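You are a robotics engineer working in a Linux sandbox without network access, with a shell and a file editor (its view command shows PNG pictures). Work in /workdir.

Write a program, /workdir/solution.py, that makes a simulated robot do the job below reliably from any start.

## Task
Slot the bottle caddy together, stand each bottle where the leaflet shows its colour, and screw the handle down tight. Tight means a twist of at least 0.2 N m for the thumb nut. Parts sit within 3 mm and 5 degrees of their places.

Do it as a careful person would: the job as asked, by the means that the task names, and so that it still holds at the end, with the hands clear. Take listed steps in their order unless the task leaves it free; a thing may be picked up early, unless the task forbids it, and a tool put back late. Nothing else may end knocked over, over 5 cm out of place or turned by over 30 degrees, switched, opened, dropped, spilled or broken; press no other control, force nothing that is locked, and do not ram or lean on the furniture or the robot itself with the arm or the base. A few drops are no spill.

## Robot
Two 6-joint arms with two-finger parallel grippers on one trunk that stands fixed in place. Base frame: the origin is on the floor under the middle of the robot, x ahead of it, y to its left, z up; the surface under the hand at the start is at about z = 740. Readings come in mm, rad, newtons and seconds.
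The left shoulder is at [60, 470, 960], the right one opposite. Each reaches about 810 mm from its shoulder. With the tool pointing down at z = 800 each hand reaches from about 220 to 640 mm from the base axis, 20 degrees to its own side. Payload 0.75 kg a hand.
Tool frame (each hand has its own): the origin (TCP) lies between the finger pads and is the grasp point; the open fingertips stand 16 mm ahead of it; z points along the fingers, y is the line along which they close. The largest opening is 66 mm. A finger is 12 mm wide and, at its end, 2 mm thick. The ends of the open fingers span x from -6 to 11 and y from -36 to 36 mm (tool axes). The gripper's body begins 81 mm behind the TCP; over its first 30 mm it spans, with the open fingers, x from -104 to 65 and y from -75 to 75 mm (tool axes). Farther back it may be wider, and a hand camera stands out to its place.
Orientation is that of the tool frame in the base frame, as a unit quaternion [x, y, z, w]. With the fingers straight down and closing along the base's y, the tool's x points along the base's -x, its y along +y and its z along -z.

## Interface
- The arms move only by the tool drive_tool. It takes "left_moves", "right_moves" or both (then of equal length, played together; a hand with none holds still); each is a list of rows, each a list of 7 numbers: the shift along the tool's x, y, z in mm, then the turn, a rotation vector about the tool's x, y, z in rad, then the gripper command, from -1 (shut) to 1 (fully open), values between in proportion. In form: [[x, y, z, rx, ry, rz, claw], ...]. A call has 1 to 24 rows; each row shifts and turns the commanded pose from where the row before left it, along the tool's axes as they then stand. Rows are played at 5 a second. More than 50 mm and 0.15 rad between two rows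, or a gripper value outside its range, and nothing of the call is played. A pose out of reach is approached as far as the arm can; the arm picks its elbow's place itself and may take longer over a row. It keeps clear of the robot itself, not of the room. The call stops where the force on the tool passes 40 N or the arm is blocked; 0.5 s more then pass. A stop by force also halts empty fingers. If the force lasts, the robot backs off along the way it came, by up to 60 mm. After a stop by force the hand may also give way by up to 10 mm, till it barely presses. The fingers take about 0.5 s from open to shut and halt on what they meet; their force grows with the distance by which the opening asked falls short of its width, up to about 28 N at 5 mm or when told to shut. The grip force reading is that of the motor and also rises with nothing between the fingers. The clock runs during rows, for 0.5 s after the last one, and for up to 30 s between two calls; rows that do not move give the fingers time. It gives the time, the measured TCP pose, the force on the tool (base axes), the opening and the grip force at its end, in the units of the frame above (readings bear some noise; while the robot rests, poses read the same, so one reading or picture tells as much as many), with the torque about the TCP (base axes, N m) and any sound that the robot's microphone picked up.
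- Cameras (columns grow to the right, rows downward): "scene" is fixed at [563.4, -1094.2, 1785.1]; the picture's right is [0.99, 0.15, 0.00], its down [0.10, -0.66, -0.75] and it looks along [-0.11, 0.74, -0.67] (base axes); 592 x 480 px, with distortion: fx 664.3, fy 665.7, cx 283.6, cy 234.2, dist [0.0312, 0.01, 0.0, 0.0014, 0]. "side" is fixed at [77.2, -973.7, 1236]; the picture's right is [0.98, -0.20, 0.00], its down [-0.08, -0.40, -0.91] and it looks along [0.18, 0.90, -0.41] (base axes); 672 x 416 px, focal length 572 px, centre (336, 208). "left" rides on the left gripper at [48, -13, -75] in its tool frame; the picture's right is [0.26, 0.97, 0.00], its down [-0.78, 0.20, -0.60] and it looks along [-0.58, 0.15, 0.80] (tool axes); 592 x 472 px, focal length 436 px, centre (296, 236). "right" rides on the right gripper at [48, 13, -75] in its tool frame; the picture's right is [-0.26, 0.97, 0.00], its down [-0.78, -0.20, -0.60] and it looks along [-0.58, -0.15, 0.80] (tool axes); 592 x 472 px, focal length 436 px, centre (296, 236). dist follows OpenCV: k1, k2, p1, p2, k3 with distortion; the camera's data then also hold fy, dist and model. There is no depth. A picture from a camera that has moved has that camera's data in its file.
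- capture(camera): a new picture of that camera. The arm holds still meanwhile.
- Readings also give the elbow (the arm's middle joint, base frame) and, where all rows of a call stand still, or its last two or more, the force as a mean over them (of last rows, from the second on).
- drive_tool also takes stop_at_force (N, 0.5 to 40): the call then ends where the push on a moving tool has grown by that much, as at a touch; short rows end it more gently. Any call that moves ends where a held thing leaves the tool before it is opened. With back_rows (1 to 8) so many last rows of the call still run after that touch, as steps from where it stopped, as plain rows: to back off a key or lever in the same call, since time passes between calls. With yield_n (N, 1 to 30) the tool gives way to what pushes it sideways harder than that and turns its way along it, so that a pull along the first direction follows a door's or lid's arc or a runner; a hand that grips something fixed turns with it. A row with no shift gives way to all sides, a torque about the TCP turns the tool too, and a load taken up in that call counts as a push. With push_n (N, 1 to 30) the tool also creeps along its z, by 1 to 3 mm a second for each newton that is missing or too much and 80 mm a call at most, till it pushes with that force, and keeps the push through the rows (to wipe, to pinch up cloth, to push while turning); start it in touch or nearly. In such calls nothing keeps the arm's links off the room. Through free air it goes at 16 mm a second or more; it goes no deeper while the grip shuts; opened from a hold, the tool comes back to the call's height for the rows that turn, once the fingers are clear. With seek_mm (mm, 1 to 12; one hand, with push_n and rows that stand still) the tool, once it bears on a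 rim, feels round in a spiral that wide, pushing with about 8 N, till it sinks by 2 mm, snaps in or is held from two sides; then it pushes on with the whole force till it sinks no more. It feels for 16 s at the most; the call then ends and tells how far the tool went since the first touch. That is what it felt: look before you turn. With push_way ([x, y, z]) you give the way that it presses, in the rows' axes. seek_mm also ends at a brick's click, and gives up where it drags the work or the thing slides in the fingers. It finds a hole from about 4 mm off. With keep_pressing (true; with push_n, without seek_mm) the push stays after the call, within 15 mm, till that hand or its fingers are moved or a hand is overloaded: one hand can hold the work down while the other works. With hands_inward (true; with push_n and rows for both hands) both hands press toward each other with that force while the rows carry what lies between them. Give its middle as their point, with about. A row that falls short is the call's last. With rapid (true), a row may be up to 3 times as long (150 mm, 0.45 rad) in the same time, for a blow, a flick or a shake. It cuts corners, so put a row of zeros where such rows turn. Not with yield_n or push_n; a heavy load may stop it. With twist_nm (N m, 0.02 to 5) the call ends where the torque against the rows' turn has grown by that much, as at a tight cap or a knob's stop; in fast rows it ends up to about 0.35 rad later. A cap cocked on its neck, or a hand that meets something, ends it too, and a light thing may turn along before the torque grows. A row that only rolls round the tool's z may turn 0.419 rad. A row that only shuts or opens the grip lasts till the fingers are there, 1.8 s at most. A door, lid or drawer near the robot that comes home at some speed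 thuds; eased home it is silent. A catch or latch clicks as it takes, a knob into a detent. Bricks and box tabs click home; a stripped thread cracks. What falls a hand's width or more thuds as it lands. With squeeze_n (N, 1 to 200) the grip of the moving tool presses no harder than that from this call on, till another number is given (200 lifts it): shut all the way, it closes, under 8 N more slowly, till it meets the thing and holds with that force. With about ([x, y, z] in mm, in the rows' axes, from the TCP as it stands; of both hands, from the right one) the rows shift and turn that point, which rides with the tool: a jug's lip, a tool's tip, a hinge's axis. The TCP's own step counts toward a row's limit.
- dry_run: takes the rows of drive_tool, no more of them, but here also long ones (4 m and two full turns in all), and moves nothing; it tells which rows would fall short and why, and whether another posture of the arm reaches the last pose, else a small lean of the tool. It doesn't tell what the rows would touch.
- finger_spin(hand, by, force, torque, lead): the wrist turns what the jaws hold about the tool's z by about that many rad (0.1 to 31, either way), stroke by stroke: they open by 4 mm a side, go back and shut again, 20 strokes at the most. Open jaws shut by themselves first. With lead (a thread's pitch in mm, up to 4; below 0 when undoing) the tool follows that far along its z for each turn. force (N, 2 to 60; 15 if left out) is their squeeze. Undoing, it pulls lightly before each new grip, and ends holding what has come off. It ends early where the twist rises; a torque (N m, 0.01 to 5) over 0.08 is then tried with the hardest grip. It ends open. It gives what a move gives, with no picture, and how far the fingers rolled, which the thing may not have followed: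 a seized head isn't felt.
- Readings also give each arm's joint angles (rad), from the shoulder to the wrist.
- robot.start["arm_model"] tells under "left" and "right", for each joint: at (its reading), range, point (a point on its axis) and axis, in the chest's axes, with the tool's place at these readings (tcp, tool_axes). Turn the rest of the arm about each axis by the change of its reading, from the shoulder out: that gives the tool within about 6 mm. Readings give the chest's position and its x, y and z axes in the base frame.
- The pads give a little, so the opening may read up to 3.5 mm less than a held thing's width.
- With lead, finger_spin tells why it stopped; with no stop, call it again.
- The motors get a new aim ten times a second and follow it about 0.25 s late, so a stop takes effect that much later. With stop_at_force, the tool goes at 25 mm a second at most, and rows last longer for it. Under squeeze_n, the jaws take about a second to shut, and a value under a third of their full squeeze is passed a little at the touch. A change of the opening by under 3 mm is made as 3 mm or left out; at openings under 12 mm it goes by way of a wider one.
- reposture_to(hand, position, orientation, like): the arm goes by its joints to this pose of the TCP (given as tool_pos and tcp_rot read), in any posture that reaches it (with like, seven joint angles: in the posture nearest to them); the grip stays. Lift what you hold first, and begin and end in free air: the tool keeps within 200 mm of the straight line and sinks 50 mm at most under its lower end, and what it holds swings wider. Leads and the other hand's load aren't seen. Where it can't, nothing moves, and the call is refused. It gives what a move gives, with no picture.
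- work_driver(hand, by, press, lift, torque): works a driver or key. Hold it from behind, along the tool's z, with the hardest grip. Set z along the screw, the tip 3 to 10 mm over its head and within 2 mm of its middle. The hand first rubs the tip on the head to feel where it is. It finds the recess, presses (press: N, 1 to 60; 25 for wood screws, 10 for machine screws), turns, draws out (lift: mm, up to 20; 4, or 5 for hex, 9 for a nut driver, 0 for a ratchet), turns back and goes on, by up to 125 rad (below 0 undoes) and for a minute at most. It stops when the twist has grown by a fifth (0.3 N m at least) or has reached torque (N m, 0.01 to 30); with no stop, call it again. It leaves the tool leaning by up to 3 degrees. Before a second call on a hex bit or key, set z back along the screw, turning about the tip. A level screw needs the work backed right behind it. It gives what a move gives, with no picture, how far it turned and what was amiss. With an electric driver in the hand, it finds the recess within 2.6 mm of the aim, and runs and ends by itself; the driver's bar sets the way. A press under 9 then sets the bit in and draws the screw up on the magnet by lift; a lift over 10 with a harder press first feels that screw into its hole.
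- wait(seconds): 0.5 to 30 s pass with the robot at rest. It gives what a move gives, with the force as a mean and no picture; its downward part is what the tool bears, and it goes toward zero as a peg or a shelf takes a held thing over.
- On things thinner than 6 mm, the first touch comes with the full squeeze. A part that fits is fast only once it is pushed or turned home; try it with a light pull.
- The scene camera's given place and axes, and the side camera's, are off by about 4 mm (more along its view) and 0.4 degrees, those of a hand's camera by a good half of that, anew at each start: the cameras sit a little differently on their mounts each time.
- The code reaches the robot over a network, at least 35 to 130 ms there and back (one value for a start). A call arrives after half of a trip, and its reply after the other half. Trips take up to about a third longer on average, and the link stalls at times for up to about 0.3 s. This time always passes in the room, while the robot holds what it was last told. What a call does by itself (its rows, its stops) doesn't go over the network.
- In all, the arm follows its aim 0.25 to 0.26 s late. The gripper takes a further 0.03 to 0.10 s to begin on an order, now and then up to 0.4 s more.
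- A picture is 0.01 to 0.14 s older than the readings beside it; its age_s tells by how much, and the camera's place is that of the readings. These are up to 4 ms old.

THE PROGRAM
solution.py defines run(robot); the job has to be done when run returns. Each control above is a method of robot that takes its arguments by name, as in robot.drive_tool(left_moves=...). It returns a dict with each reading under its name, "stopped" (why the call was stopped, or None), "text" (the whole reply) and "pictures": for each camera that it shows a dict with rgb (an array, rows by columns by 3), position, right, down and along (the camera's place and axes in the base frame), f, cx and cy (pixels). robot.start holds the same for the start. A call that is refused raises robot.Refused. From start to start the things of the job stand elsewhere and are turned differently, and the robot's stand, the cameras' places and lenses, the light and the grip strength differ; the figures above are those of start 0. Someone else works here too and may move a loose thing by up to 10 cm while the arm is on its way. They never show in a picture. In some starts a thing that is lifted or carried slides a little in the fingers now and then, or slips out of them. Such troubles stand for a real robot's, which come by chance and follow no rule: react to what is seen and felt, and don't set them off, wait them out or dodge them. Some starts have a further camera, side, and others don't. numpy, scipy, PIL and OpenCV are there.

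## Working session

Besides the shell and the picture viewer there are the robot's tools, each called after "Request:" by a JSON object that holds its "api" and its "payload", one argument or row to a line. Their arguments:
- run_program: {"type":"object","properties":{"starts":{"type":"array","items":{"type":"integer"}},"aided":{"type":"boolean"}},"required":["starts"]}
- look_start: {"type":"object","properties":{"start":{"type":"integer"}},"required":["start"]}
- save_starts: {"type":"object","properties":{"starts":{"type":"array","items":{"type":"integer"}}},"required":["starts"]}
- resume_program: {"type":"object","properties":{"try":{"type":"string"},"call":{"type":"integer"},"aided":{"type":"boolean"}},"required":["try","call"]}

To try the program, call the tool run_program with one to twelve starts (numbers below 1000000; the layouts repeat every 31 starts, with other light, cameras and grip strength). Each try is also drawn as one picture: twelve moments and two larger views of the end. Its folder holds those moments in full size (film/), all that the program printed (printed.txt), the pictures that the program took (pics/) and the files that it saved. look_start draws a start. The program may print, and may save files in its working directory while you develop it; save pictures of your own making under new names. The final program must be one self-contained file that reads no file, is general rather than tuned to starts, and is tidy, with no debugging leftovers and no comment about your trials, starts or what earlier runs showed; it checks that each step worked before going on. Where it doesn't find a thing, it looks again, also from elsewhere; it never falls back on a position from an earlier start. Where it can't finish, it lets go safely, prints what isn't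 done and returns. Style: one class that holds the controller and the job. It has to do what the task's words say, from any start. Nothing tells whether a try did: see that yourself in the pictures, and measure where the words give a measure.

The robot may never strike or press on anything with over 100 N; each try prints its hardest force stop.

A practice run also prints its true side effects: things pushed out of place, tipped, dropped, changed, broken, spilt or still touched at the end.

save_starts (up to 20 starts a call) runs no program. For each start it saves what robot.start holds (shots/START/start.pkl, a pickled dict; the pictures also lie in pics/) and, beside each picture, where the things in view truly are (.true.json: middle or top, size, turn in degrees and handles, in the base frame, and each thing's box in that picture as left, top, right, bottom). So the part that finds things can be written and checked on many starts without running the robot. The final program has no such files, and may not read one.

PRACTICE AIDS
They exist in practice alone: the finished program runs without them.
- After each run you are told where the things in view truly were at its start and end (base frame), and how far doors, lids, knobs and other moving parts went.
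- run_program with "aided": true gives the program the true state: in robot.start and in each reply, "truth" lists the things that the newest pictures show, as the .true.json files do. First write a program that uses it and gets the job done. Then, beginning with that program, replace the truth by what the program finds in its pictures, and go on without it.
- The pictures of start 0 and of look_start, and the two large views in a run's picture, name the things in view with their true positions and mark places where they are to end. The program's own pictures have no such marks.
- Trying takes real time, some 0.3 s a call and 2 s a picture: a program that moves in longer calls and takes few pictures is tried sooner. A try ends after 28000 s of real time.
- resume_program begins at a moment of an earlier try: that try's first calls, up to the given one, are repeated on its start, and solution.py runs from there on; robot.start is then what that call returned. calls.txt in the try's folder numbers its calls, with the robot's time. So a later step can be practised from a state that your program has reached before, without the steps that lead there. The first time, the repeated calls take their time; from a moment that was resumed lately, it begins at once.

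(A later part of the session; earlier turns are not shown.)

```bash
cd /workdir; cat src/d_filter.py src/e_looking.py
```

```text
# ---------------------------------------------------------------- grips and reach

def handling(width, opening, weight, pinch, depth, shifts, leans, lift, entry, stops, back=55):
    """How a kind of thing is handled.

    The fingers come from back along their axis, and meet it at the height pinch, depth ahead of the TCP.
    It leaves its place by lift, comes to its seat from entry above, and is looked at from the stops.
    """
    return SimpleNamespace(**locals())


HANDLING = {
    "middle": handling(6, 22, 0.5, 45, 5, (0, -15, 15), (10, 20, 30), 75, 190, (162, 143, 73, 53, 0)),
    "side": handling(6, 22, 0.5, 45, 5, (0, -15, 15), (10, 20, 30, 40), 75, 120, (96, 76, 53, 0)),
    "cross": handling(6, 22, 0.5, 45, 5, (-42, -34, -26, 26, 34, 42), (15, 23, 30, 38), 75, 85, (70, 50, 20, 0)),
    **{kind: handling(29, 48, 3.7, 141, 0, (0,), (15, 25, 35, 45), 35, 155, (72, 52, 0)) for kind in BOTTLES},
    "handle": handling(24, 44, 0.5, 7.5, 11, (0, -25, 25, -50, 50), (10, 20, 30, 40), 35, 45, (31, 14, 0)),
    "nut": handling(26, 48, 0.4, 9.5, 9.5, (0,), (15, 30, 45), 35, 35, (15,)),
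    "frame": handling(12, 44, 0, 125, 0, (0,), (10, 20, 30, 40), 0, 0, (), 105),
}
RETREAT, ELBOW_ROOM = 35, 60
# The shoulder can't raise a full bottle much farther out than this.
LOADED_REACH = 610


@cache
def grips(kind):
    """Tool poses in a thing's frame with their costs, and the turns that leave the thing as it is."""
    how, tools, costs = HANDLING[kind], [], []
    for shift, lean in product(how.shifts, np.r_[0, how.leans, np.negative(how.leans)] * DEG):
        tool = pose(shift, 0, how.pinch) @ pointing(0, lean) @ pose(-4.5 * abs(np.sin(lean)), 0, -how.depth)
        tools.append(raised(tool, max(0, 2.5 - carry(tool, finger_shape(1).corners)[:, 2].min())))
        costs.append((lean / (22 * DEG)) ** 2 + (shift / 40) ** 2)
    turns = np.array([pose(yaw=yaw * DEG) for yaw in range(0, 360, 15 if kind in ROUND else 180)])
    return SimpleNamespace(tools=np.array(tools), costs=np.array(costs), turns=turns)


def strain(root, wrists):
    """What the stretch of an arm costs with its wrist at some places."""
    stretch = norm(wrists - root[:3, 3], axis=-1)
    return ((stretch - 540).clip(0) / 30) ** 2 + 3 * (stretch - 594).clip(0)


def overload(root, kind, places, setting):
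    """What it costs to take a bottle from some far poses, or to set it down there."""
    excess = (outreach(root, places) - LOADED_REACH).clip(0) * (kind in BOTTLES)
    return (excess / 12) ** 2 if setting else excess / 30


def efforts(root, kind, places, rise, setting):
    """The strain of holding a thing at each of some poses and higher by rise, with each grip and in each turn."""
    wrists, places = grips(kind).turns @ grips(kind).tools[:, None] @ [0, 0, -HAND, 1], np.reshape(places, (-1, 4, 4))
    wrists = np.einsum("nij,gtj->ngti", places[:, :3], wrists, optimize=True)
    return strain(root, wrists) + strain(root, wrists + rise * UP) + overload(root, kind, places, setting)[:, None, None]


def lifting(root, kind, tool):
    """The tool poses by which a thing leaves its place; a far bottle is first drawn in, just above the table."""
    excess, lift = outreach(root, tool) - LOADED_REACH, HANDLING[kind].lift
    if kind not in BOTTLES or excess < 10:
        return [raised(tool, lift / 2), raised(tool, lift)]
    inward = excess * unit((root - tool)[:2, 3])
    return [*(pose(*part * inward, 14) @ tool for part in (0.1, 0.4, 0.7, 1)), pose(*inward, lift) @ tool]


def awkwardness(q):
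    """What a posture costs for being near the joints' limits."""
    room = np.minimum(q - JOINT_LOW, JOINT_HIGH - q)
    return np.inf if room.min() < 0.01 else (((0.35 - np.delete(room, 2)).clip(0) / 0.15) ** 2).sum() + 0.05 * q[3:] @ q[3:]


def tightness(gap):
    return (max(25 - gap, 0) / 9) ** 2 if gap > 3 else np.inf


def crampedness(kind, at, obstacles):
    """What each grip and turn costs for the room that the open hand has with a thing at a pose."""
    hand = [(finger_shape(side), pose(y=side * HANDLING[kind].opening / 2)) for side in (-1, 1)]
    hand.append((arm_shapes("left")[3], np.eye(4)))
    return np.array([[tightness(clearance([(shape, at @ turn @ grip @ local) for shape, local in hand], obstacles, 25))
                      for turn in grips(kind).turns] for grip in grips(kind).tools])


def seat_for(kind, parent, local, entry, stops):
    """A place to put a thing, with the cost of each grip there; a nut is screwed on held straight."""
    costs = grips(kind).costs[:, None]
    costs = np.where(costs > 0, np.inf, 0) if kind == "nut" and parent else costs
    return SimpleNamespace(kind=kind, parent=parent, local=local, entry=entry, stops=stops, costs=costs, thing=None)


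def level_poses(places, ways):
    """Poses on the table for places and headings given as complex numbers."""
    poses = np.tile(pose(z=TABLE), (len(places), 1, 1))
    poses[:, :2, 3], poses[:, :2, 0] = np.c_[places.real, places.imag], np.c_[ways.real, ways.imag]
    poses[:, :2, 1] = np.c_[-ways.imag, ways.real]
    return poses


def dragged(frames, ends, pulls, steps=12):
    """The poses through which frames slide when their end walls are pulled along; the far feet trail."""
    ways = ends * (frames[:, 0, 0] + 1j * frames[:, 1, 0])
    walls, path = frames[:, 0, 3] + 1j * frames[:, 1, 3] + STUD_X * ways, [frames]
    for _ in range(steps):
        walls, ways = walls + pulls / steps, 240 * ways + pulls / steps
        ways /= np.abs(ways)
        path.append(level_poses(walls - STUD_X * ways, ends * ways))
    return np.stack(path, 1)


def wall(end):
    return pose(end * STUD_X, yaw=np.pi / 2)


# ---------------------------------------------------------------- the controller

# Where the left hand looks from (x, y, z, heading and lean in degrees), in rounds; the right one mirrors it.
OUTLOOKS = (((230, 500, 1110, 0, -5), (230, 330, 1120, 0, -5), (270, 200, 1100, -35, 0), (200, 120, 1060, 0, -10),
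             (430, 230, 1060, -150, -5), (450, 380, 1080, -55, 0), (420, 380, 1060, 0, 20)),
            ((400, 520, 1080, -25, 15), (380, 250, 1080, 10, 15), (350, 150, 1060, -20, 15), (330, 130, 1060, -70, -5),
             (480, 300, 1070, 170, -15), (520, 480, 1070, -120, -10), (330, 450, 1080, -90, -10)))

# The spreads of an arm's errors: joint offsets, joint drift, the camera's place on the hand, the shoulder's place.
ARM_SPREAD = np.array([[0.02, 0.02, 0.025, 0.045, 0.04, 0.045], [0.0014, 0.0016, 0.002, 0.002, 0.0022, 0.002],
                       [2.0, 2.0, 3.5, 0.005, 0.005, 0.005], [3.5, 3.5, 2.5, 0.004, 0.005, 0]])
IN_MM = np.array([1, 1, 1, 100, 100, 100])
SLOTTED = np.diag(np.square([1.5, 0.6, 0.8, 0.012, 0.006, 0.005]))
GRIPPED = np.diag(np.square([2.0, 0.25, 2.0, 0.008, 0.04, 0.008]))


def upright(kind, shift, turn):
    """The covariance of a thing that stands on its base."""
    return np.diag(np.square([shift, shift, 0.3, 0.002, 0.002, 0 if kind in ROUND else turn]))


class Caddy:
    """Holds the estimate of the scene, the arm control and the job."""

    def __init__(self, robot):
        self.robot, self.reading = robot, robot.start
        self.rng = np.random.default_rng(1)
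        self.covariance = np.diag(np.tile(ARM_SPREAD.ravel(), 2) ** 2)
        self.arms, self.things = {}, []
        for index, hand in enumerate(HANDS):
            q = self.joints(hand)
            mount = inv(forward(shoulder(hand), q)) @ self.camera_reading(robot.start["pictures"][hand])
            self.arms[hand] = SimpleNamespace(
                slot=ARM_SPREAD.size * index, offset=np.zeros(6), drift=np.zeros(6), drift_at=q, eye=mount,
                root=shoulder(hand), mount=mount, cast=np.zeros(2, np.float32), aim=None, synced=False, goal=q, lag=np.zeros(6), way=np.zeros(6),
                claw=1.0, held=None)
        self.frame, self.stand, self.leaflet = (self.add(kind) for kind in ("frame", "stand", "leaflet"))
        for place, kind in enumerate(("side", "side", "middle", "cross", "cross"), -2):
            self.anchor(self.add(kind), self.stand, pose(0, place * STAND_PITCH, STAND_FLOOR), SLOTTED)
        for kind in ("handle", *BOTTLES, *BOTTLES, "nut", "nut"):
            self.add(kind)
        self.cells, self.table, self.seats = None, None, []

    # ------------------------------------------------------------ readings and the filter

    def joints(self, hand):
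        """The arm's joint angles as read, from both the joints' and the tool's reading."""
        tool = assemble(Rotation.from_quat(self.reading[f"{hand}_tcp_rot"]).as_matrix(), self.reading[f"{hand}_tool_pos"])
        q = np.delete(self.reading[f"{hand}_joint angles"], 2) * JOINT_SIGNS[hand]
        weights = np.array([1, 1, 1, 200, 200, 200])
        gain = weights[:, None] * (inv(adjoint(tool)) @ joint_twists(shoulder(hand), q))
        return q + np.linalg.solve(gain.T @ gain + 300 ** 2 * np.eye(6),
                                   gain.T @ (weights * step_between(forward(shoulder(hand), q), tool)))

    def width(self, hand):
        return self.reading[f"{hand}_width"]

    @staticmethod
    def camera_reading(picture):
        axes = np.array([picture["right"], picture["down"], picture["along"]]).T
        return assemble(Rotation.from_matrix(axes).as_matrix(), picture["position"])

    def kinship(self, hand, q):
        return np.exp(-norm((q - self.arms[hand].drift_at) * [1, 1, 1, 0.7, 0.7, 0.3]) / 0.8)

    def error(self, hand, q):
        """True less read joint angles: a lasting offset, and a drift that holds only near the last look."""
        arm = self.arms[hand]
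        return arm.offset + arm.drift * self.kinship(hand, q)

    def true_joints(self, hand, q=None):
        q = self.joints(hand) if q is None else q
        return q + self.error(hand, q)

    def tool(self, hand, q=None):
        return forward(self.arms[hand].root, self.true_joints(hand, q))

    def parts(self, hand):
        return arm_parts(hand, self.arms[hand].root, self.true_joints(hand), self.width(hand))

    def where(self, thing):
        if thing.parent is None:
            return thing.local
        return (self.tool(thing.parent) if thing.parent in HANDS else self.where(thing.parent)) @ thing.local

    def known(self, *kinds):
        """The things, of these kinds or of all, whose places are known."""
        return [thing for thing in self.things if (thing.kind in kinds or not kinds)
                and not thing.lost and not getattr(thing.parent, "lost", False)]

    def sway(self, thing, q=None):
        """How the state's errors move a thing, or a hand at the reading q: a twist for each."""
        if thing in HANDS:
            arm, gain = self.arms[thing], np.zeros((6, len(self.covariance)))
            gain[:, arm.slot:arm.slot + 12] = np.tile(joint_twists(arm.root, self.true_joints(thing, q)), 2)
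            gain[:, arm.slot + 18:arm.slot + 24] = adjoint(arm.root)
            return gain
        gain = np.zeros((6, len(self.covariance))) if thing.parent is None else self.sway(thing.parent)
        gain[:, thing.slot:thing.slot + 6] = adjoint(self.where(thing))
        return gain

    def drift_to(self, hand, q):
        arm, keep = self.arms[hand], self.kinship(hand, q)
        part = slice(arm.slot + 6, arm.slot + 12)
        self.covariance[part] *= keep
        self.covariance[:, part] *= keep
        self.covariance[part, part] += np.diag((1 - keep ** 2) * ARM_SPREAD[1] ** 2)
        arm.drift, arm.drift_at = arm.drift * keep, q

    def add(self, kind):
        thing = SimpleNamespace(slot=len(self.covariance), kind=kind, shape=shape_of(kind), parent=None, local=None,
                                lost=True, misses=0, seat=None, home=None)
        self.covariance = np.pad(self.covariance, (0, 6))
        self.things.append(thing)
        return thing

    def anchor(self, thing, parent, local, spread):
        """Sets what a thing rests on or is held by, its pose there, and how unsure that is."""
        thing.parent, thing.local, thing.lost, thing.misses = parent, local, False, 0
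        part = slice(thing.slot, thing.slot + 6)
        self.covariance[part] = self.covariance[:, part] = 0
        self.loosen(thing, spread)

    def loosen(self, thing, spread):
        part = slice(thing.slot, thing.slot + 6)
        self.covariance[part, part] += spread

    def absorb(self, result):
        """Updates the filter with a match; a long step counts for less, as it is only nearly linear."""
        soften = inv(np.eye(6) + result.information @ result.noise * max(1, norm(result.step * IN_MM) / 2.5) ** 3)
        information, evidence = soften @ result.information, soften @ result.evidence
        reach = self.covariance @ result.gain.T
        kalman = reach @ inv(np.eye(6) + information @ result.gain @ reach)
        change = kalman @ evidence
        self.covariance -= kalman @ information @ reach.T
        self.covariance = (self.covariance + self.covariance.T) / 2
        for arm in self.arms.values():
            offset, drift, eye, root = change[arm.slot:arm.slot + ARM_SPREAD.size].reshape(-1, 6)
            arm.offset, arm.drift = arm.offset + offset, arm.drift + drift
            arm.eye, arm.root = arm.eye @ step_pose(eye), arm.root @ step_pose(root)
        for thing in self.things:
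            if thing.local is not None:
                thing.local = thing.local @ step_pose(change[thing.slot:thing.slot + 6])

    # ------------------------------------------------------------ looking

    def blank_view(self, hand, q):
        picture = self.robot.start["pictures"][hand]
        view = SimpleNamespace(hand=hand, q=q, size=picture["rgb"].shape[:2], focal=picture["f"],
                               centre=np.array([picture["cx"], picture["cy"]]) - 0.5, width=self.width(hand))
        view.mask = finger_mask(view, self.arms[hand].eye, view.width)
        view.parts = self.parts(OTHER[hand])
        return view

    def snap(self, hand):
        arm = self.arms[hand]
        picture = self.robot.capture(camera=hand)["pictures"][hand]
        view = self.blank_view(hand, inverse(shoulder(hand), self.camera_reading(picture) @ inv(arm.mount)))
        develop(view, picture["rgb"])
        tint(view, arm.cast)
        return view

    def camera(self, view):
        return self.tool(view.hand, view.q) @ self.arms[view.hand].eye

    def scenery(self, view, but=()):
        """All that may hide something in a view: shapes, their poses and a margin for each."""
        return ([(shape, at, 3.0) for shape, at in view.parts] + [(shape_of("room"), np.eye(4), 0.0)]
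                + [(thing.shape, self.where(thing), 0.0) for thing in self.known() if thing not in but])

    def compare(self, view, thing, extra=0.0, shape=None):
        """Matches a thing where the filter expects it, give or take extra, and leaves its estimate as it is."""
        self.drift_to(view.hand, view.q)
        if thing.parent == OTHER[view.hand]:
            self.drift_to(thing.parent, self.joints(thing.parent))
        at, sway, camera = self.where(thing), self.sway(thing), self.sway(view.hand, view.q)
        if thing.parent == view.hand:
            at, sway = self.tool(view.hand, view.q) @ thing.local, camera.copy()
            sway[:, thing.slot:thing.slot + 6] = adjoint(at)
        slot, back = self.arms[view.hand].slot, inv(self.camera(view))
        camera[:, slot + 12:slot + 18] = adjoint(self.camera(view))
        gain = inv(adjoint(at)) @ (sway - camera)
        but = [other for other in self.things if other is thing or (shape and other.parent is thing)]
        blockers = [(other, back @ place, margin) for other, place, margin in self.scenery(view, but)]
        result = match(view, shape or thing.shape, back @ at, gain @ self.covariance @ gain.T + extra, blockers, self.rng)
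        if result:
            result.gain, result.extra = gain, extra
        return result

    def see_fingers(self, view):
        """Finds how the camera really sits on the hand from the edges of both fingers."""
        arm = self.arms[view.hand]
        points = np.vstack([finger_shape(side).marks + [0, side * view.width / 2, 0] for side in (-1, 1)])
        ways = np.vstack([finger_shape(side).mark_ways for side in (-1, 1)])

        def sampler(at):
            inside = (np.abs(project(view, carry(at, points)) - view.centre) < view.centre - 6).all(1)
            return points[inside], unit(np.cross(ways, points - inv(at)[:3, 3]))[inside]
        gain = np.zeros((6, len(self.covariance)))
        gain[:, arm.slot + 12:arm.slot + 18] = -adjoint(arm.eye)
        result = match(view, finger_shape(1), inv(arm.eye), gain @ self.covariance @ gain.T, [], self.rng, sampler)
        if result and result.fit > 0.55:
            result.gain, result.noise = gain, np.diag(np.square([0.6, 0.2, 0.4, 0.003, 0.003, 0.003]))
            self.absorb(result)
            view.mask = finger_mask(view, arm.eye, view.width)

    def play(self, thing):
        """The covariance by which a thing may shift unseen."""
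        if thing.parent in HANDS:
            gain = adjoint(inv(thing.local))
            return gain @ GRIPPED @ gain.T
        return SLOTTED if thing.parent and thing.kind not in ROUND else upright(thing.kind, 3, 0.03)

    def study(self, view, thing):
        """Updates the filter with a thing's match in a view, and tells whether it was seen."""
        best, least = self.compare(view, thing), 0.42
        if best is None:
            return False
        for scale in (1, 3):
            if best.count > 40 and best.fit < (0.75 if thing.parent in HANDS else 0.55):
                wider = self.compare(view, thing, scale ** 2 * self.play(thing))
                if wider and wider.count > 40 and wider.merit > best.merit + 0.04 + 0.02 * scale:
                    best, least = wider, 0.46 + 0.02 * scale
        if best.fit < least or best.colour < 0.3:
            thing.misses += best.count > 40
            return False
        self.loosen(thing, best.extra)
        thing.misses = 0
        for _ in range(4):
            self.absorb(best)
            best = norm(best.step * IN_MM) > 2.5 and self.compare(view, thing)
            if not best or best.fit < 0.42:
                break
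        return True

    def look(self, hand):
        """Takes a picture, learns from all that it shows, and gives the things that were seen."""
        view = self.snap(hand)
        things = sorted(self.known(*HANDLING, "stand"), key=lambda thing: (thing.parent != hand, -thing.shape.radius))
        view.seen = [thing for thing in things if self.study(view, thing)]
        return view

    def find(self, thing, views):
        """Searches some views for a thing that stands anywhere on the table."""
        riders = [(other.shape, other.local) for other in self.things if other.parent is thing is self.stand]
        shape = joined([*riders, (thing.shape, np.eye(4))]) if riders else None
        thing.lost, options, matches = True, [], []
        for view in views:
            camera = self.camera(view)
            rest = unclaimed(view, camera, self.scenery(view))
            options += [(score, view, at) for score, at in guesses(rest, camera, shape or thing.shape, self.rng)]
        spread, others = upright(thing.kind, min(20, 0.2 * thing.shape.radius), 0.15), self.obstacles()
        for _, view, at in sorted(options, key=lambda option: -option[0])[:12]:
            self.anchor(thing, None, at, spread)
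            result = self.compare(view, thing, shape=shape)
            if (result and result.fit > 0.45 and result.colour > 0.45 and result.count > 0.25 * len(thing.shape.points)
                    and clearance([(thing.shape, at @ step_pose(result.step))], others, 0) > -6):
                matches.append((result.merit + 0.05 * np.log(result.count), result, view, at))
        for _, result, first, at in sorted(matches, key=lambda found: -found[0])[:3]:
            self.anchor(thing, None, at, spread)
            self.absorb(result)
            if sum(self.vote(view, thing, shape) for view in (first, *views)) > 0:
                return True
        thing.lost = True
        return False

    def vote(self, view, thing, shape):
        """1 if a view shows a newly found thing, which it then places better; -1 if it should and doesn't."""
        result = self.compare(view, thing, shape=shape)
        if not result or result.count < max(40, 0.15 * len(thing.shape.points)):
            return 0
        if result.fit < 0.42 or result.colour < 0.3:
            return -1
        self.absorb(result)
        return 1

    def read_leaflet(self, views):
        for view in views:
            found = self.leaflet.lost and leaflet_dots(view, self.camera(view))
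            if found:
                self.anchor(self.leaflet, None, found[0], 0)
                self.cells = found[1]

    def interpret(self, views):
        """Checks what is known against the views of a survey, and searches them for what is not."""
        for kind in ("frame", "leaflet", "stand", *BOARDS, *reversed(BOTTLES), "handle", "nut"):
            if kind == "leaflet":
                self.read_leaflet(views)
                continue
            for thing in self.known(kind):
                thing.misses = 0
                if not any([self.study(view, thing) for view in views]) and thing.misses and thing.parent is None:
                    thing.lost = True
            for thing in self.things:
                if thing.kind == kind and thing.lost and kind not in BOARDS:
                    self.find(thing, views)

    def survey(self):
        """Looks over the whole table with both hands, and again from other places while something is missing."""
        views = []
        for outlooks in OUTLOOKS:
            for hand in sorted(HANDS, key=lambda hand: -self.tool(hand)[0, 3]):
                self.rest(OTHER[hand])
                for x, y, z, yaw, lean in outlooks:
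                    self.travel(hand, pose(x, SIDE[hand] * y, z) @ pointing(SIDE[hand] * yaw * DEG, lean * DEG))
                    views.append(self.snap(hand))
                if self.table is None:
                    self.calibrate(hand, [view for view in views if view.hand == hand])
            self.interpret(views)
            if len(self.known()) == len(self.things):
                self.table = self.table if self.table is not None else self.table_outline(views)
                return
        raise RuntimeError("can't find: " + ", ".join(thing.kind for thing in self.things if thing.lost))

    def calibrate(self, hand, views):
        arm = self.arms[hand]
        arm.cast = table_cast(views).astype(np.float32)
        for view in views:
            tint(view, arm.cast)
            self.see_fingers(view)

    def table_outline(self, views):
        """The half planes of the area that is surely table."""
        feet = [carry(self.where(thing), thing.shape.corners[thing.shape.corners[:, 2] < 12]) for thing in self.known()]
        return ConvexHull(np.vstack(feet)[:, :2]).equations
```

```bash
cd /workdir; cat src/f_motion.py src/g_choosing.py
```

```text
    # ------------------------------------------------------------ moving

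    def drive(self, hand, aims, **options):
        """Plays commanded poses as rows, and tells whether all of them were played."""
        arm, rows = self.arms[hand], []
        for aim in aims:
            step = step_between(arm.aim, aim)
            for left in range(int(max(norm(step[:3]) / 49, norm(step[3:]) / 0.147)) + 1, 0, -1):
                step = step_between(arm.aim, aim) / left
                step = np.r_[step[:3].round(1), step[3:].round(4)]
                arm.aim = arm.aim @ step_pose(step)
                rows.append([*step.tolist(), arm.claw])
        for first in range(0, len(rows), 24):
            self.reading = self.robot.drive_tool(**{f"{hand}_moves": rows[first:first + 24]}, **options)
            if self.reading["stopped"] or "out of reach" in self.reading["text"]:
                self.take_over(hand)
                return False
        return True

    def load(self, hand):
        return HANDLING[self.arms[hand].held.kind].weight if self.arms[hand].held else 0.0

    def take_over(self, hand):
        """Goes on from where the arm is, after a call that left its commanded pose in doubt."""
        arm = self.arms[hand]
        arm.goal, arm.way, arm.synced = self.joints(hand), np.zeros(6), False
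        arm.aim = forward(shoulder(hand), arm.goal)

    def synchronise(self, hand):
        """Makes the commanded pose known again, by sending the arm to where it is."""
        arm, q = self.arms[hand], self.joints(hand)
        aim = forward(shoulder(hand), q - arm.lag + lead(q, 0, load=self.load(hand)))
        self.reading = self.robot.reposture_to(
            hand=hand, position=aim[:3, 3].tolist(), orientation=Rotation.from_matrix(aim[:3, :3]).as_quat().tolist(),
            like=list(self.reading[f"{hand}_joint angles"]))
        arm.aim, arm.goal, arm.way, arm.synced = aim, q, np.zeros(6), True

    def follow(self, hand, path, push=None, **options):
        """Leads an arm along true joint angles, allowing for its sag and its joints' friction.

        With push, the force that the tool is to exert, the move is taken to be in contact.
        """
        arm, aims = self.arms[hand], []
        for q in path:
            q = q - self.error(hand, q)
            arm.way, arm.goal = np.clip(arm.way + (q - arm.goal) / 0.003, -1, 1), q
            ahead = lead(q, arm.way, np.zeros(3) if push is None else push, self.load(hand))
            aims.append(forward(shoulder(hand), q - arm.lag + ahead))
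        done = self.drive(hand, aims + aims[-1:], **options)
        if done and push is None:
            arm.lag = np.clip(arm.lag + 0.5 * (self.joints(hand) - arm.goal), -0.04, 0.04)
        return done

    def move(self, hand, targets, step=15.0, push=None, **options):
        """Takes the tool along straight lines to a pose or through several, by about step in each row."""
        arm = self.arms[hand]
        poses = [self.tool(hand, arm.goal), *np.reshape(targets, (-1, 4, 4))]
        marks = np.cumsum([0, *(stride(*pair) + 1e-6 for pair in zip(poses, poses[1:]))])
        parts = np.interp(eased(marks[-1] / step) * marks[-1], marks, range(len(poses))).clip(0, len(poses) - 1.000001)
        path = [blend(*poses[int(part):int(part) + 2], part % 1) for part in parts]
        return self.follow(hand, [inverse(arm.root, tool) for tool in path], push, **options)

    def set_claw(self, hand, width):
        arm, claw = self.arms[hand], 2 * width / OPENING - 1
        if arm.claw != claw:
            arm.claw = claw
            self.drive(hand, [arm.aim] * 2)

    def obstacles(self, but=()):
        return [(shape_of("room"), np.eye(4), 0)] + [(thing.shape, self.where(thing), 0) for thing in self.known()
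                                                     if thing.parent not in HANDS and thing not in but]

    def room(self, hand, q, obstacles, enough):
        """The clearance of an arm and its load at true joint angles, up to enough."""
        arm = self.arms[hand]
        parts = arm_parts(hand, arm.root, q, self.width(hand))[1:]
        if arm.held:
            parts.append((arm.held.shape, parts[-1][1] @ arm.held.local))
        return clearance(parts, obstacles, enough)

    def waypoints(self, hand, start, goal):
        """Postures above the direct way and nearer to the shoulder, through which a route may lead."""
        arm, nodes = self.arms[hand], []
        for part in (0, 0.5, 1):
            tool = forward(arm.root, start + part * (goal - start))
            if arm.held and arm.held.kind in BOTTLES:
                tool[:3, :3] = (pose(yaw=heading(tool @ arm.held.local)) @ inv(arm.held.local))[:3, :3]
            inward = unit((arm.root - tool)[:2, 3])
            for rise, back in product((0, 45, 100, 170, 260), (0, 40, 100, 190)):
                nodes.append(inverse(arm.root, pose(*back * inward, rise) @ tool))
        return [q for q in nodes if slack(q) > 0.03]

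    def route(self, hand, goal):
        """Postures between which straight moves of the joints lead to the goal, clear of all things."""
        arm = self.arms[hand]
        start = self.true_joints(hand, arm.goal)
        obstacles = [(shape_of("table"), np.eye(4), 230 if self.table is None else 0), *self.obstacles(),
                     *((shape, at, 18) for shape, at in self.parts(OTHER[hand]))]
        ends = [(forward(arm.root, q)[:3, 3], self.room(hand, q, obstacles, 30)) for q in (start, goal)]
        bottle = arm.held and arm.held.kind in BOTTLES
        slant = bottle and max(tilt(forward(arm.root, q) @ arm.held.local) for q in (start, goal)) + 12 * DEG
        far = max(LOADED_REACH, *(outreach(arm.root, forward(arm.root, q)) for q in (start, goal))) + 5

        def clear(q):
            tool = forward(arm.root, q)
            if bottle and (tilt(tool @ arm.held.local) > slant or outreach(arm.root, tool) > far):
                return False
            need = min(22, *(gap - 3 + 0.1 * norm(tool[:3, 3] - place) for place, gap in ends))
            return self.room(hand, q, obstacles, need) >= need

        def passable(first, second):
            count = int(self.span(hand, first, second) / 14) + 2
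            return all(clear(first + (second - first) * k / count) for k in self.rng.permutation(count - 1) + 1)
        if ends[1][1] < 0 or slack(goal) < -0.05:
            return None
        if passable(start, goal):
            return [start, goal]
        nodes = [start, goal, *filter(clear, self.waypoints(hand, start, goal))]
        costs = np.array([[norm((first - second) * [5, 5, 4, 2, 2, 1]) + 1 for first in nodes] for second in nodes])
        checked = set()
        while len(checked) < 400:
            before, path = dijkstra(costs, indices=1, return_predecessors=True)[1], [0]
            while path[-1] not in (1, -9999):
                path.append(before[path[-1]])
            if path[-1] != 1:
                break
            for edge in set(zip(path, path[1:])) - checked:
                checked.add(edge)
                if not passable(nodes[edge[0]], nodes[edge[1]]):
                    costs[edge] = costs[edge[::-1]] = np.inf
                    break
            else:
                return [nodes[index] for index in path]
        return None

    def span(self, hand, first, second):
        """About how far the hand goes between two postures, its turn included."""
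        tools = [forward(self.arms[hand].root, first + part * (second - first)) for part in (0, 0.5, 1)]
        return stride(*tools[:2]) + stride(*tools[1:])

    def travel(self, hand, target):
        """Takes the tool to a pose through free air."""
        arm = self.arms[hand]
        if not arm.synced:
            self.synchronise(hand)
        path = self.route(hand, inverse(arm.root, target))
        if path is None:
            raise RuntimeError(f"the {hand} arm finds no clear way")
        for first, second in zip(path, path[1:]):
            parts = eased(self.span(hand, first, second) / (28 if arm.held else 42))
            if not self.follow(hand, [first + part * (second - first) for part in parts]):
                raise RuntimeError(f"the {hand} arm was stopped on its way")

    def rest(self, hand):
        target = pose(250, 450 * SIDE[hand], 1100) @ pointing(0)
        if norm(step_between(self.tool(hand), target) * IN_MM) > 40:
            self.travel(hand, target)

    def vantages(self, hand, sights, beside=(), distances=(240, 320, 400)):
        """Tool poses from which a camera learns most about things at given poses, the best first."""
        arm, view, options = self.arms[hand], self.blank_view(hand, None), []
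        view.parts += beside
        obstacles = [(shape_of("table"), np.eye(4), 20), *self.obstacles(), *((shape, at, 18) for shape, at in view.parts)]
        sights = [(thing.shape, at, self.scenery(view, [thing])) for thing, at in sights]
        target = carry(sights[0][1], sights[0][0].middle)
        for yaw, lean, away in product(range(0, 360, 15), (-20, 0, 20, 40), distances):
            tool = pointing(yaw * DEG, lean * DEG)
            eye = tool @ arm.eye
            tool[:3, 3] = target - away * (eye[:3, 2] - 0.15 * eye[:3, 1]) - eye[:3, 3]
            q, back = inverse(arm.root, tool), inv(tool @ arm.eye)
            if slack(q) > 0.15 and self.room(hand, q, obstacles, 30) >= 30:
                doubt = 0.1 * awkwardness(q)
                for shape, at, scenery in sights:
                    blockers = [(other, back @ place, margin) for other, place, margin in scenery]
                    gain = in_picture(view, *edge_samples(view, shape, back @ at, blockers), back @ at)[2] / IN_MM
                    doubt += np.trace(inv(0.03 * gain.T @ gain + np.eye(6) / 9))
                options.append((doubt, tool))
        return [tool for _, tool in sorted(options, key=lambda option: option[0])]

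    def face(self, hand, sights, **options):
        """Takes a free hand to where it sees some things well, and tells whether there is such a place."""
        self.set_claw(hand, OPENING)
        for tool in self.vantages(hand, sights, **options)[:4]:
            if self.route(hand, inverse(self.arms[hand].root, tool)):
                self.travel(hand, tool)
                return True
        return False

    # ------------------------------------------------------------ choosing grips and places

    def make_seats(self):
        """The places in the caddy, in the leaflet's order."""
        cells = [pose(x, y, FLOOR) for y in (CELL / 2, -CELL / 2) for x in (-CELL, 0, CELL)]
        places = {"middle": [pose(z=FLOOR)], "side": [pose(0, side * CELL, FLOOR) for side in (-1, 1)],
                  "cross": [pose(side * CELL / 2, 0, FLOOR, np.pi / 2) for side in (-1, 1)],
                  **{kind: [cell for cell, shown in zip(cells, self.cells) if shown == paint]
                     for kind, paint in BOTTLES.items()},
                  "handle": [pose(z=WALL_TOP)],
                  "nut": [pose(end * STUD_X, 0, WALL_TOP + HANDLE_HEIGHT) for end in (-1, 1)]}
        seats, parts = [], [(self.frame.shape, np.eye(4), 0)]
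        for kind in places:
            for local in places[kind]:
                others = parts + [(shape_of(kind), at, 0) for at in places[kind] if at is not local]
                seats.append(seat_for(kind, self.frame, local, HANDLING[kind].entry, HANDLING[kind].stops))
                seats[-1].costs = seats[-1].costs + crampedness(kind, local, others)
            parts += [(shape_of(kind), at, 0) for at in places[kind]]
        return seats

    def loose(self, *kinds):
        return [thing for thing in self.known(*kinds) if all(seat.thing is not thing for seat in self.seats)]

    def ease(self, kind, places, seat=None):
        """The least cost, for each hand and grip, of taking a thing from some poses or of seating it there."""
        rise, costs = (seat.entry, seat.costs) if seat else (HANDLING[kind].lift, 0)
        return np.stack([(efforts(self.arms[hand].root, kind, places, rise, seat is not None) + costs).min(2)
                         for hand in HANDS], 1)

    def stance(self, hand, kind, tool, leaving, free, obstacles, limit):
        """What it costs, up to limit, to be at a tool pose, at one with the fingers free, and at some with the thing."""
        how, root = HANDLING[kind], self.arms[hand].root
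        stages = [(tool, how.opening), (free, how.opening), *((at, how.width) for at in leaving)]
        postures = [inverse(root, at) for at, _ in stages]
        wrists = np.array([tool, stages[-1][0]]) @ [0, 0, -HAND, 1]
        cost, gap = strain(root, wrists[:, :3]).sum() + max(map(awkwardness, postures)), 25
        for q, (_, width) in zip(postures, stages):
            if cost + tightness(gap) < limit:
                gap = clearance(arm_parts(hand, root, q, width)[1:], obstacles, gap)
        return cost + tightness(gap)

    def best_turn(self, hand, thing, grip, seat, limit):
        """The cost, if under limit, and the turn of the best way to take a thing or to put it in a seat."""
        at, root, kind = self.where(seat or thing), self.arms[hand].root, thing.kind
        best, turns, obstacles = None, grips(kind).turns, self.obstacles([thing])
        extra = overload(root, kind, at, seat is not None)
        if not seat and extra:
            extra += tightness(clearance([(thing.shape, place) for place in lifting(root, kind, at)[1:]], obstacles, 25))
        tools = at @ turns @ grip
        strains = 2 * strain(root, (tools @ [0, 0, -HAND, 1])[:, :3])
        for index in np.argsort(strains):
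            if extra + strains[index] / 2 < limit:
                tool = tools[index]
                if seat:
                    leaving, free = [raised(tool, seat.entry / 2), raised(tool, seat.entry)], raised(tool, RETREAT)
                else:
                    leaving, free = lifting(root, kind, tool), tool @ pose(z=-HANDLING[kind].back)
                cost = extra + self.stance(hand, kind, tool, leaving, free, obstacles, limit - extra)
                if cost < limit:
                    best, limit = turns[index], cost - 0.1
        return (np.inf, None) if best is None else (limit + 0.1, best)

    def choose(self, things, seat, limit=30.0):
        """The best thing, hand and grip for a seat, or None."""
        kind, best, options = seat.kind, None, []
        costs, there = grips(kind).costs, self.ease(kind, self.where(seat), seat)[0]
        for thing in things:
            bounds = there + self.ease(kind, self.where(thing))[0]
            options += [(bound, thing, *index) for index, bound in np.ndenumerate(bounds)]
        for bound, thing, side, index in sorted(options, key=lambda option: option[0]):
            if bound < limit:
                hand, grip = HANDS[side], grips(kind).tools[index]
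                taking, turn = self.best_turn(hand, thing, grip, None, limit - there[side, index])
                setting, end = self.best_turn(hand, thing, grip, seat, limit - costs[index] - taking)
                if end is not None:
                    limit = costs[index] + taking + setting
                    best = SimpleNamespace(thing=thing, hand=hand, grip=turn @ grip, turn=end @ inv(turn), cost=limit)
        return best

    def overhang(self, points):
        """How far points lie outside the area that is surely table."""
        return (points[..., :2] @ self.table[:, :2].T + self.table[:, 2]).max(-1)

    def spots(self, thing, keep_out):
        """Free places on the table for a thing, and what their crowding and distance cost."""
        at = self.where(thing)
        places = (np.arange(200, 720, 20)[:, None] + 1j * np.arange(-600, 600, 20)).ravel()
        places = level_poses(places, np.full(len(places), np.exp(1j * heading(at))))
        feet = thing.shape.corners @ pose(yaw=heading(at))[:3, :3].T + places[:, None, :3, 3]
        places = places[self.overhang(feet).max(1) < 0]
        obstacles = self.obstacles([thing]) + keep_out
        gaps = np.array([clearance([(thing.shape, place)], obstacles, 80) for place in places])
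        costs = ((80 - gaps) / 25) ** 2 + norm(places[:, :3, 3] - at[:3, 3], axis=1) / 250
        places, costs = list(places[gaps > 15]), list(costs[gaps > 15])
        if thing.kind == "nut" and not self.open_seats("handle"):
            places += [self.where(self.frame) @ pose(x, 0, WALL_TOP + HANDLE_HEIGHT) for x in range(-70, 71, 35)]
            costs += [6.0] * 5
        return np.array(places), np.array(costs)

    def choose_spot(self, thing, seats, keep_out=()):
        """A free place to which a thing can be taken, and from there best to one of some seats."""
        kind, (places, costs) = thing.kind, self.spots(thing, list(keep_out))
        taking = np.array([[self.best_turn(hand, thing, grip, None, 25)[0] for grip in grips(kind).tools] for hand in HANDS])
        spot = seat_for(kind, None, None, HANDLING[kind].lift, (12, 0))
        if len(places) and taking.min() < np.inf:
            onward = [self.ease(kind, places) + self.ease(kind, self.where(seat), seat) for seat in seats]
            costs += (self.ease(kind, places, spot) + taking).min((1, 2)) + np.min(onward, (0, 2, 3)).clip(0, 40)
            for _ in range(12):
                spot.local = places[costs.argmin()]
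                plan = self.choose([thing], spot)
                if plan:
                    return plan, spot
                costs[norm(places[:, :3, 3] - spot.local[:3, 3], axis=1) < 30] += 100
        return None, None

    def workplace_costs(self, frames):
        """What the rest of the job would cost with the frame at each of some poses."""
        total = 0
        for kind in HANDLING:
            seats, things = self.open_seats(kind), self.loose(kind)
            if seats:
                there = np.array([self.ease(kind, frames @ seat.local, seat) for seat in seats])
                here = self.ease(kind, [self.where(thing) for thing in things])
                here -= here.min((1, 2), keepdims=True)
                costs = (there + here[:, None, None]).min((3, 4))
                if kind not in BOARDS:
                    costs = np.minimum(costs, 6 + there.min((2, 3)))
                total += np.min([costs[order, range(len(seats))].sum(0)
                                 for order in permutations(range(len(things)), len(seats))], 0)
        return total

    def berth_gaps(self, things, frames):
        """The distance from some things to the frame at each of some poses."""
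        points = np.vstack([carry(self.where(thing), thing.shape.feelers[::4]) for thing in things])
        local = (points[points[:, 2] < TABLE + 200, :2] - frames[..., None, :2, 3]) @ frames[..., :2, :2]
        return norm((np.abs(local) - [117, 82]).clip(0), axis=-1).min(-1)

    def brink_costs(self, frames):
        feet = np.c_[box(-100, 100, -65, 65, 0, 0)[:4], np.ones(4)]
        return self.overhang(feet @ frames.swapaxes(-1, -2)).max(-1).clip(0)

    def site_costs(self, frames):
        """What it costs to leave the frame at each of some poses."""
        fixed = self.berth_gaps(self.loose("stand", "leaflet", *BOARDS), frames)
        costs = self.workplace_costs(frames) + self.brink_costs(frames) + ((50 - fixed).clip(0) / 12) ** 2
        for thing in self.loose(*ROUND, "handle"):
            costs += (6 if thing.kind == "handle" else 1.5) * (self.berth_gaps([thing], frames) < ELBOW_ROOM)
        return costs

    def drag_costs(self, paths, ends):
        """What it costs to drag the frame along each of some paths by the given end."""
        walls = np.where(ends[:, None, None] > 0, wall(1), wall(-1))
        costs = (self.ease("frame", paths[:, 0] @ walls) + self.ease("frame", paths[:, -1] @ walls)) / 2
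        costs = 3 + (costs + grips("frame").costs / 2).min((1, 2)) + self.brink_costs(paths[:, 1:]).max(1)
        for things in (self.loose("stand", "leaflet", *BOARDS), *zip(self.loose(*ROUND, "handle"))):
            gaps = self.berth_gaps(things, paths[:, ::2])
            lack = (np.minimum(gaps[:, 0] - 3, 25) - gaps.min(1)).clip(0)
            costs += np.minimum(2 * lack, 1.5 if things[0].kind in ROUND else 6 if len(things) == 1 else 100)
        return costs

    def drag_plans(self):
        """Series of up to four drags, each an end and a path, that leave the frame in a better place."""
        places, ways = np.meshgrid(np.arange(300, 580, 20)[:, None] + 1j * np.arange(-120, 200, 20),
                                   np.exp(1j * np.arange(0, 180, 15) * DEG))
        goals = level_poses(places.ravel(), ways.ravel())
        worth = self.site_costs(goals)
        goals, worth = goals[np.argsort(worth)[:60]], np.sort(worth)[:60]
        pulls = np.outer((25, 50, 85, 130, 180), np.exp(1j * np.arange(0, 360, 20) * DEG)).ravel()
        ends, pulls = np.repeat((-1, 1), len(pulls)), np.tile(pulls, 2)
        start = pose(*self.where(self.frame)[:2, 3], TABLE, heading(self.where(self.frame)))
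        beam, plans, stay = [(0.0, start, [])], [], self.site_costs(start[None])[0]
        for _ in range(4):
            options = []
            for spent, frame, drags in beam:
                paths = dragged(np.tile(frame, (len(ends), 1, 1)), ends, pulls)
                costs = spent + np.abs(pulls) / 100 + self.drag_costs(paths, ends)
                off, turned = (paths[:, -1, None] - goals)[..., :2, 3], (paths[:, -1, None, :2, 0] * goals[:, :2, 1]).sum(2)
                hopes = costs + (worth + norm(off, axis=2) / 15 + 12 * np.abs(np.arcsin(turned.clip(-1, 1)))).min(1)
                options += [(hopes[k], costs[k], [*drags, (ends[k], paths[k])]) for k in np.argsort(hopes)[:40]]
            options.sort(key=lambda option: option[0])
            totals = self.site_costs(np.array([drags[-1][1][-1] for _, _, drags in options]))
            plans += [(total + spent, drags) for total, (_, spent, drags) in zip(totals, options) if total + spent < stay - 3]
            beam = [(spent, drags[-1][1][-1], drags) for _, spent, drags in options[:12] if spent + worth[0] < stay - 6]
            if not beam:
                break
        return [drags for _, drags in sorted(plans, key=lambda plan: plan[0])]

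    def choose_drag(self, end, path, but):
        """The best hand and grip, in the frame's own axes, for a drag, or None."""
        best, limit, obstacles = None, 25.0, self.obstacles([self.frame, *but])
        for hand, turn, index in product(HANDS, grips("frame").turns, np.argsort(grips("frame").costs)):
            grip, cost = wall(end) @ turn @ grips("frame").tools[index], grips("frame").costs[index]
            for at in path[::4]:
                free = at @ grip @ pose(z=-HANDLING["frame"].back)
                cost += self.stance(hand, "frame", at @ grip, [], free, obstacles, 2 * (limit - cost)) / 2
            if cost < limit:
                best, limit = (hand, grip), cost
        return best
```

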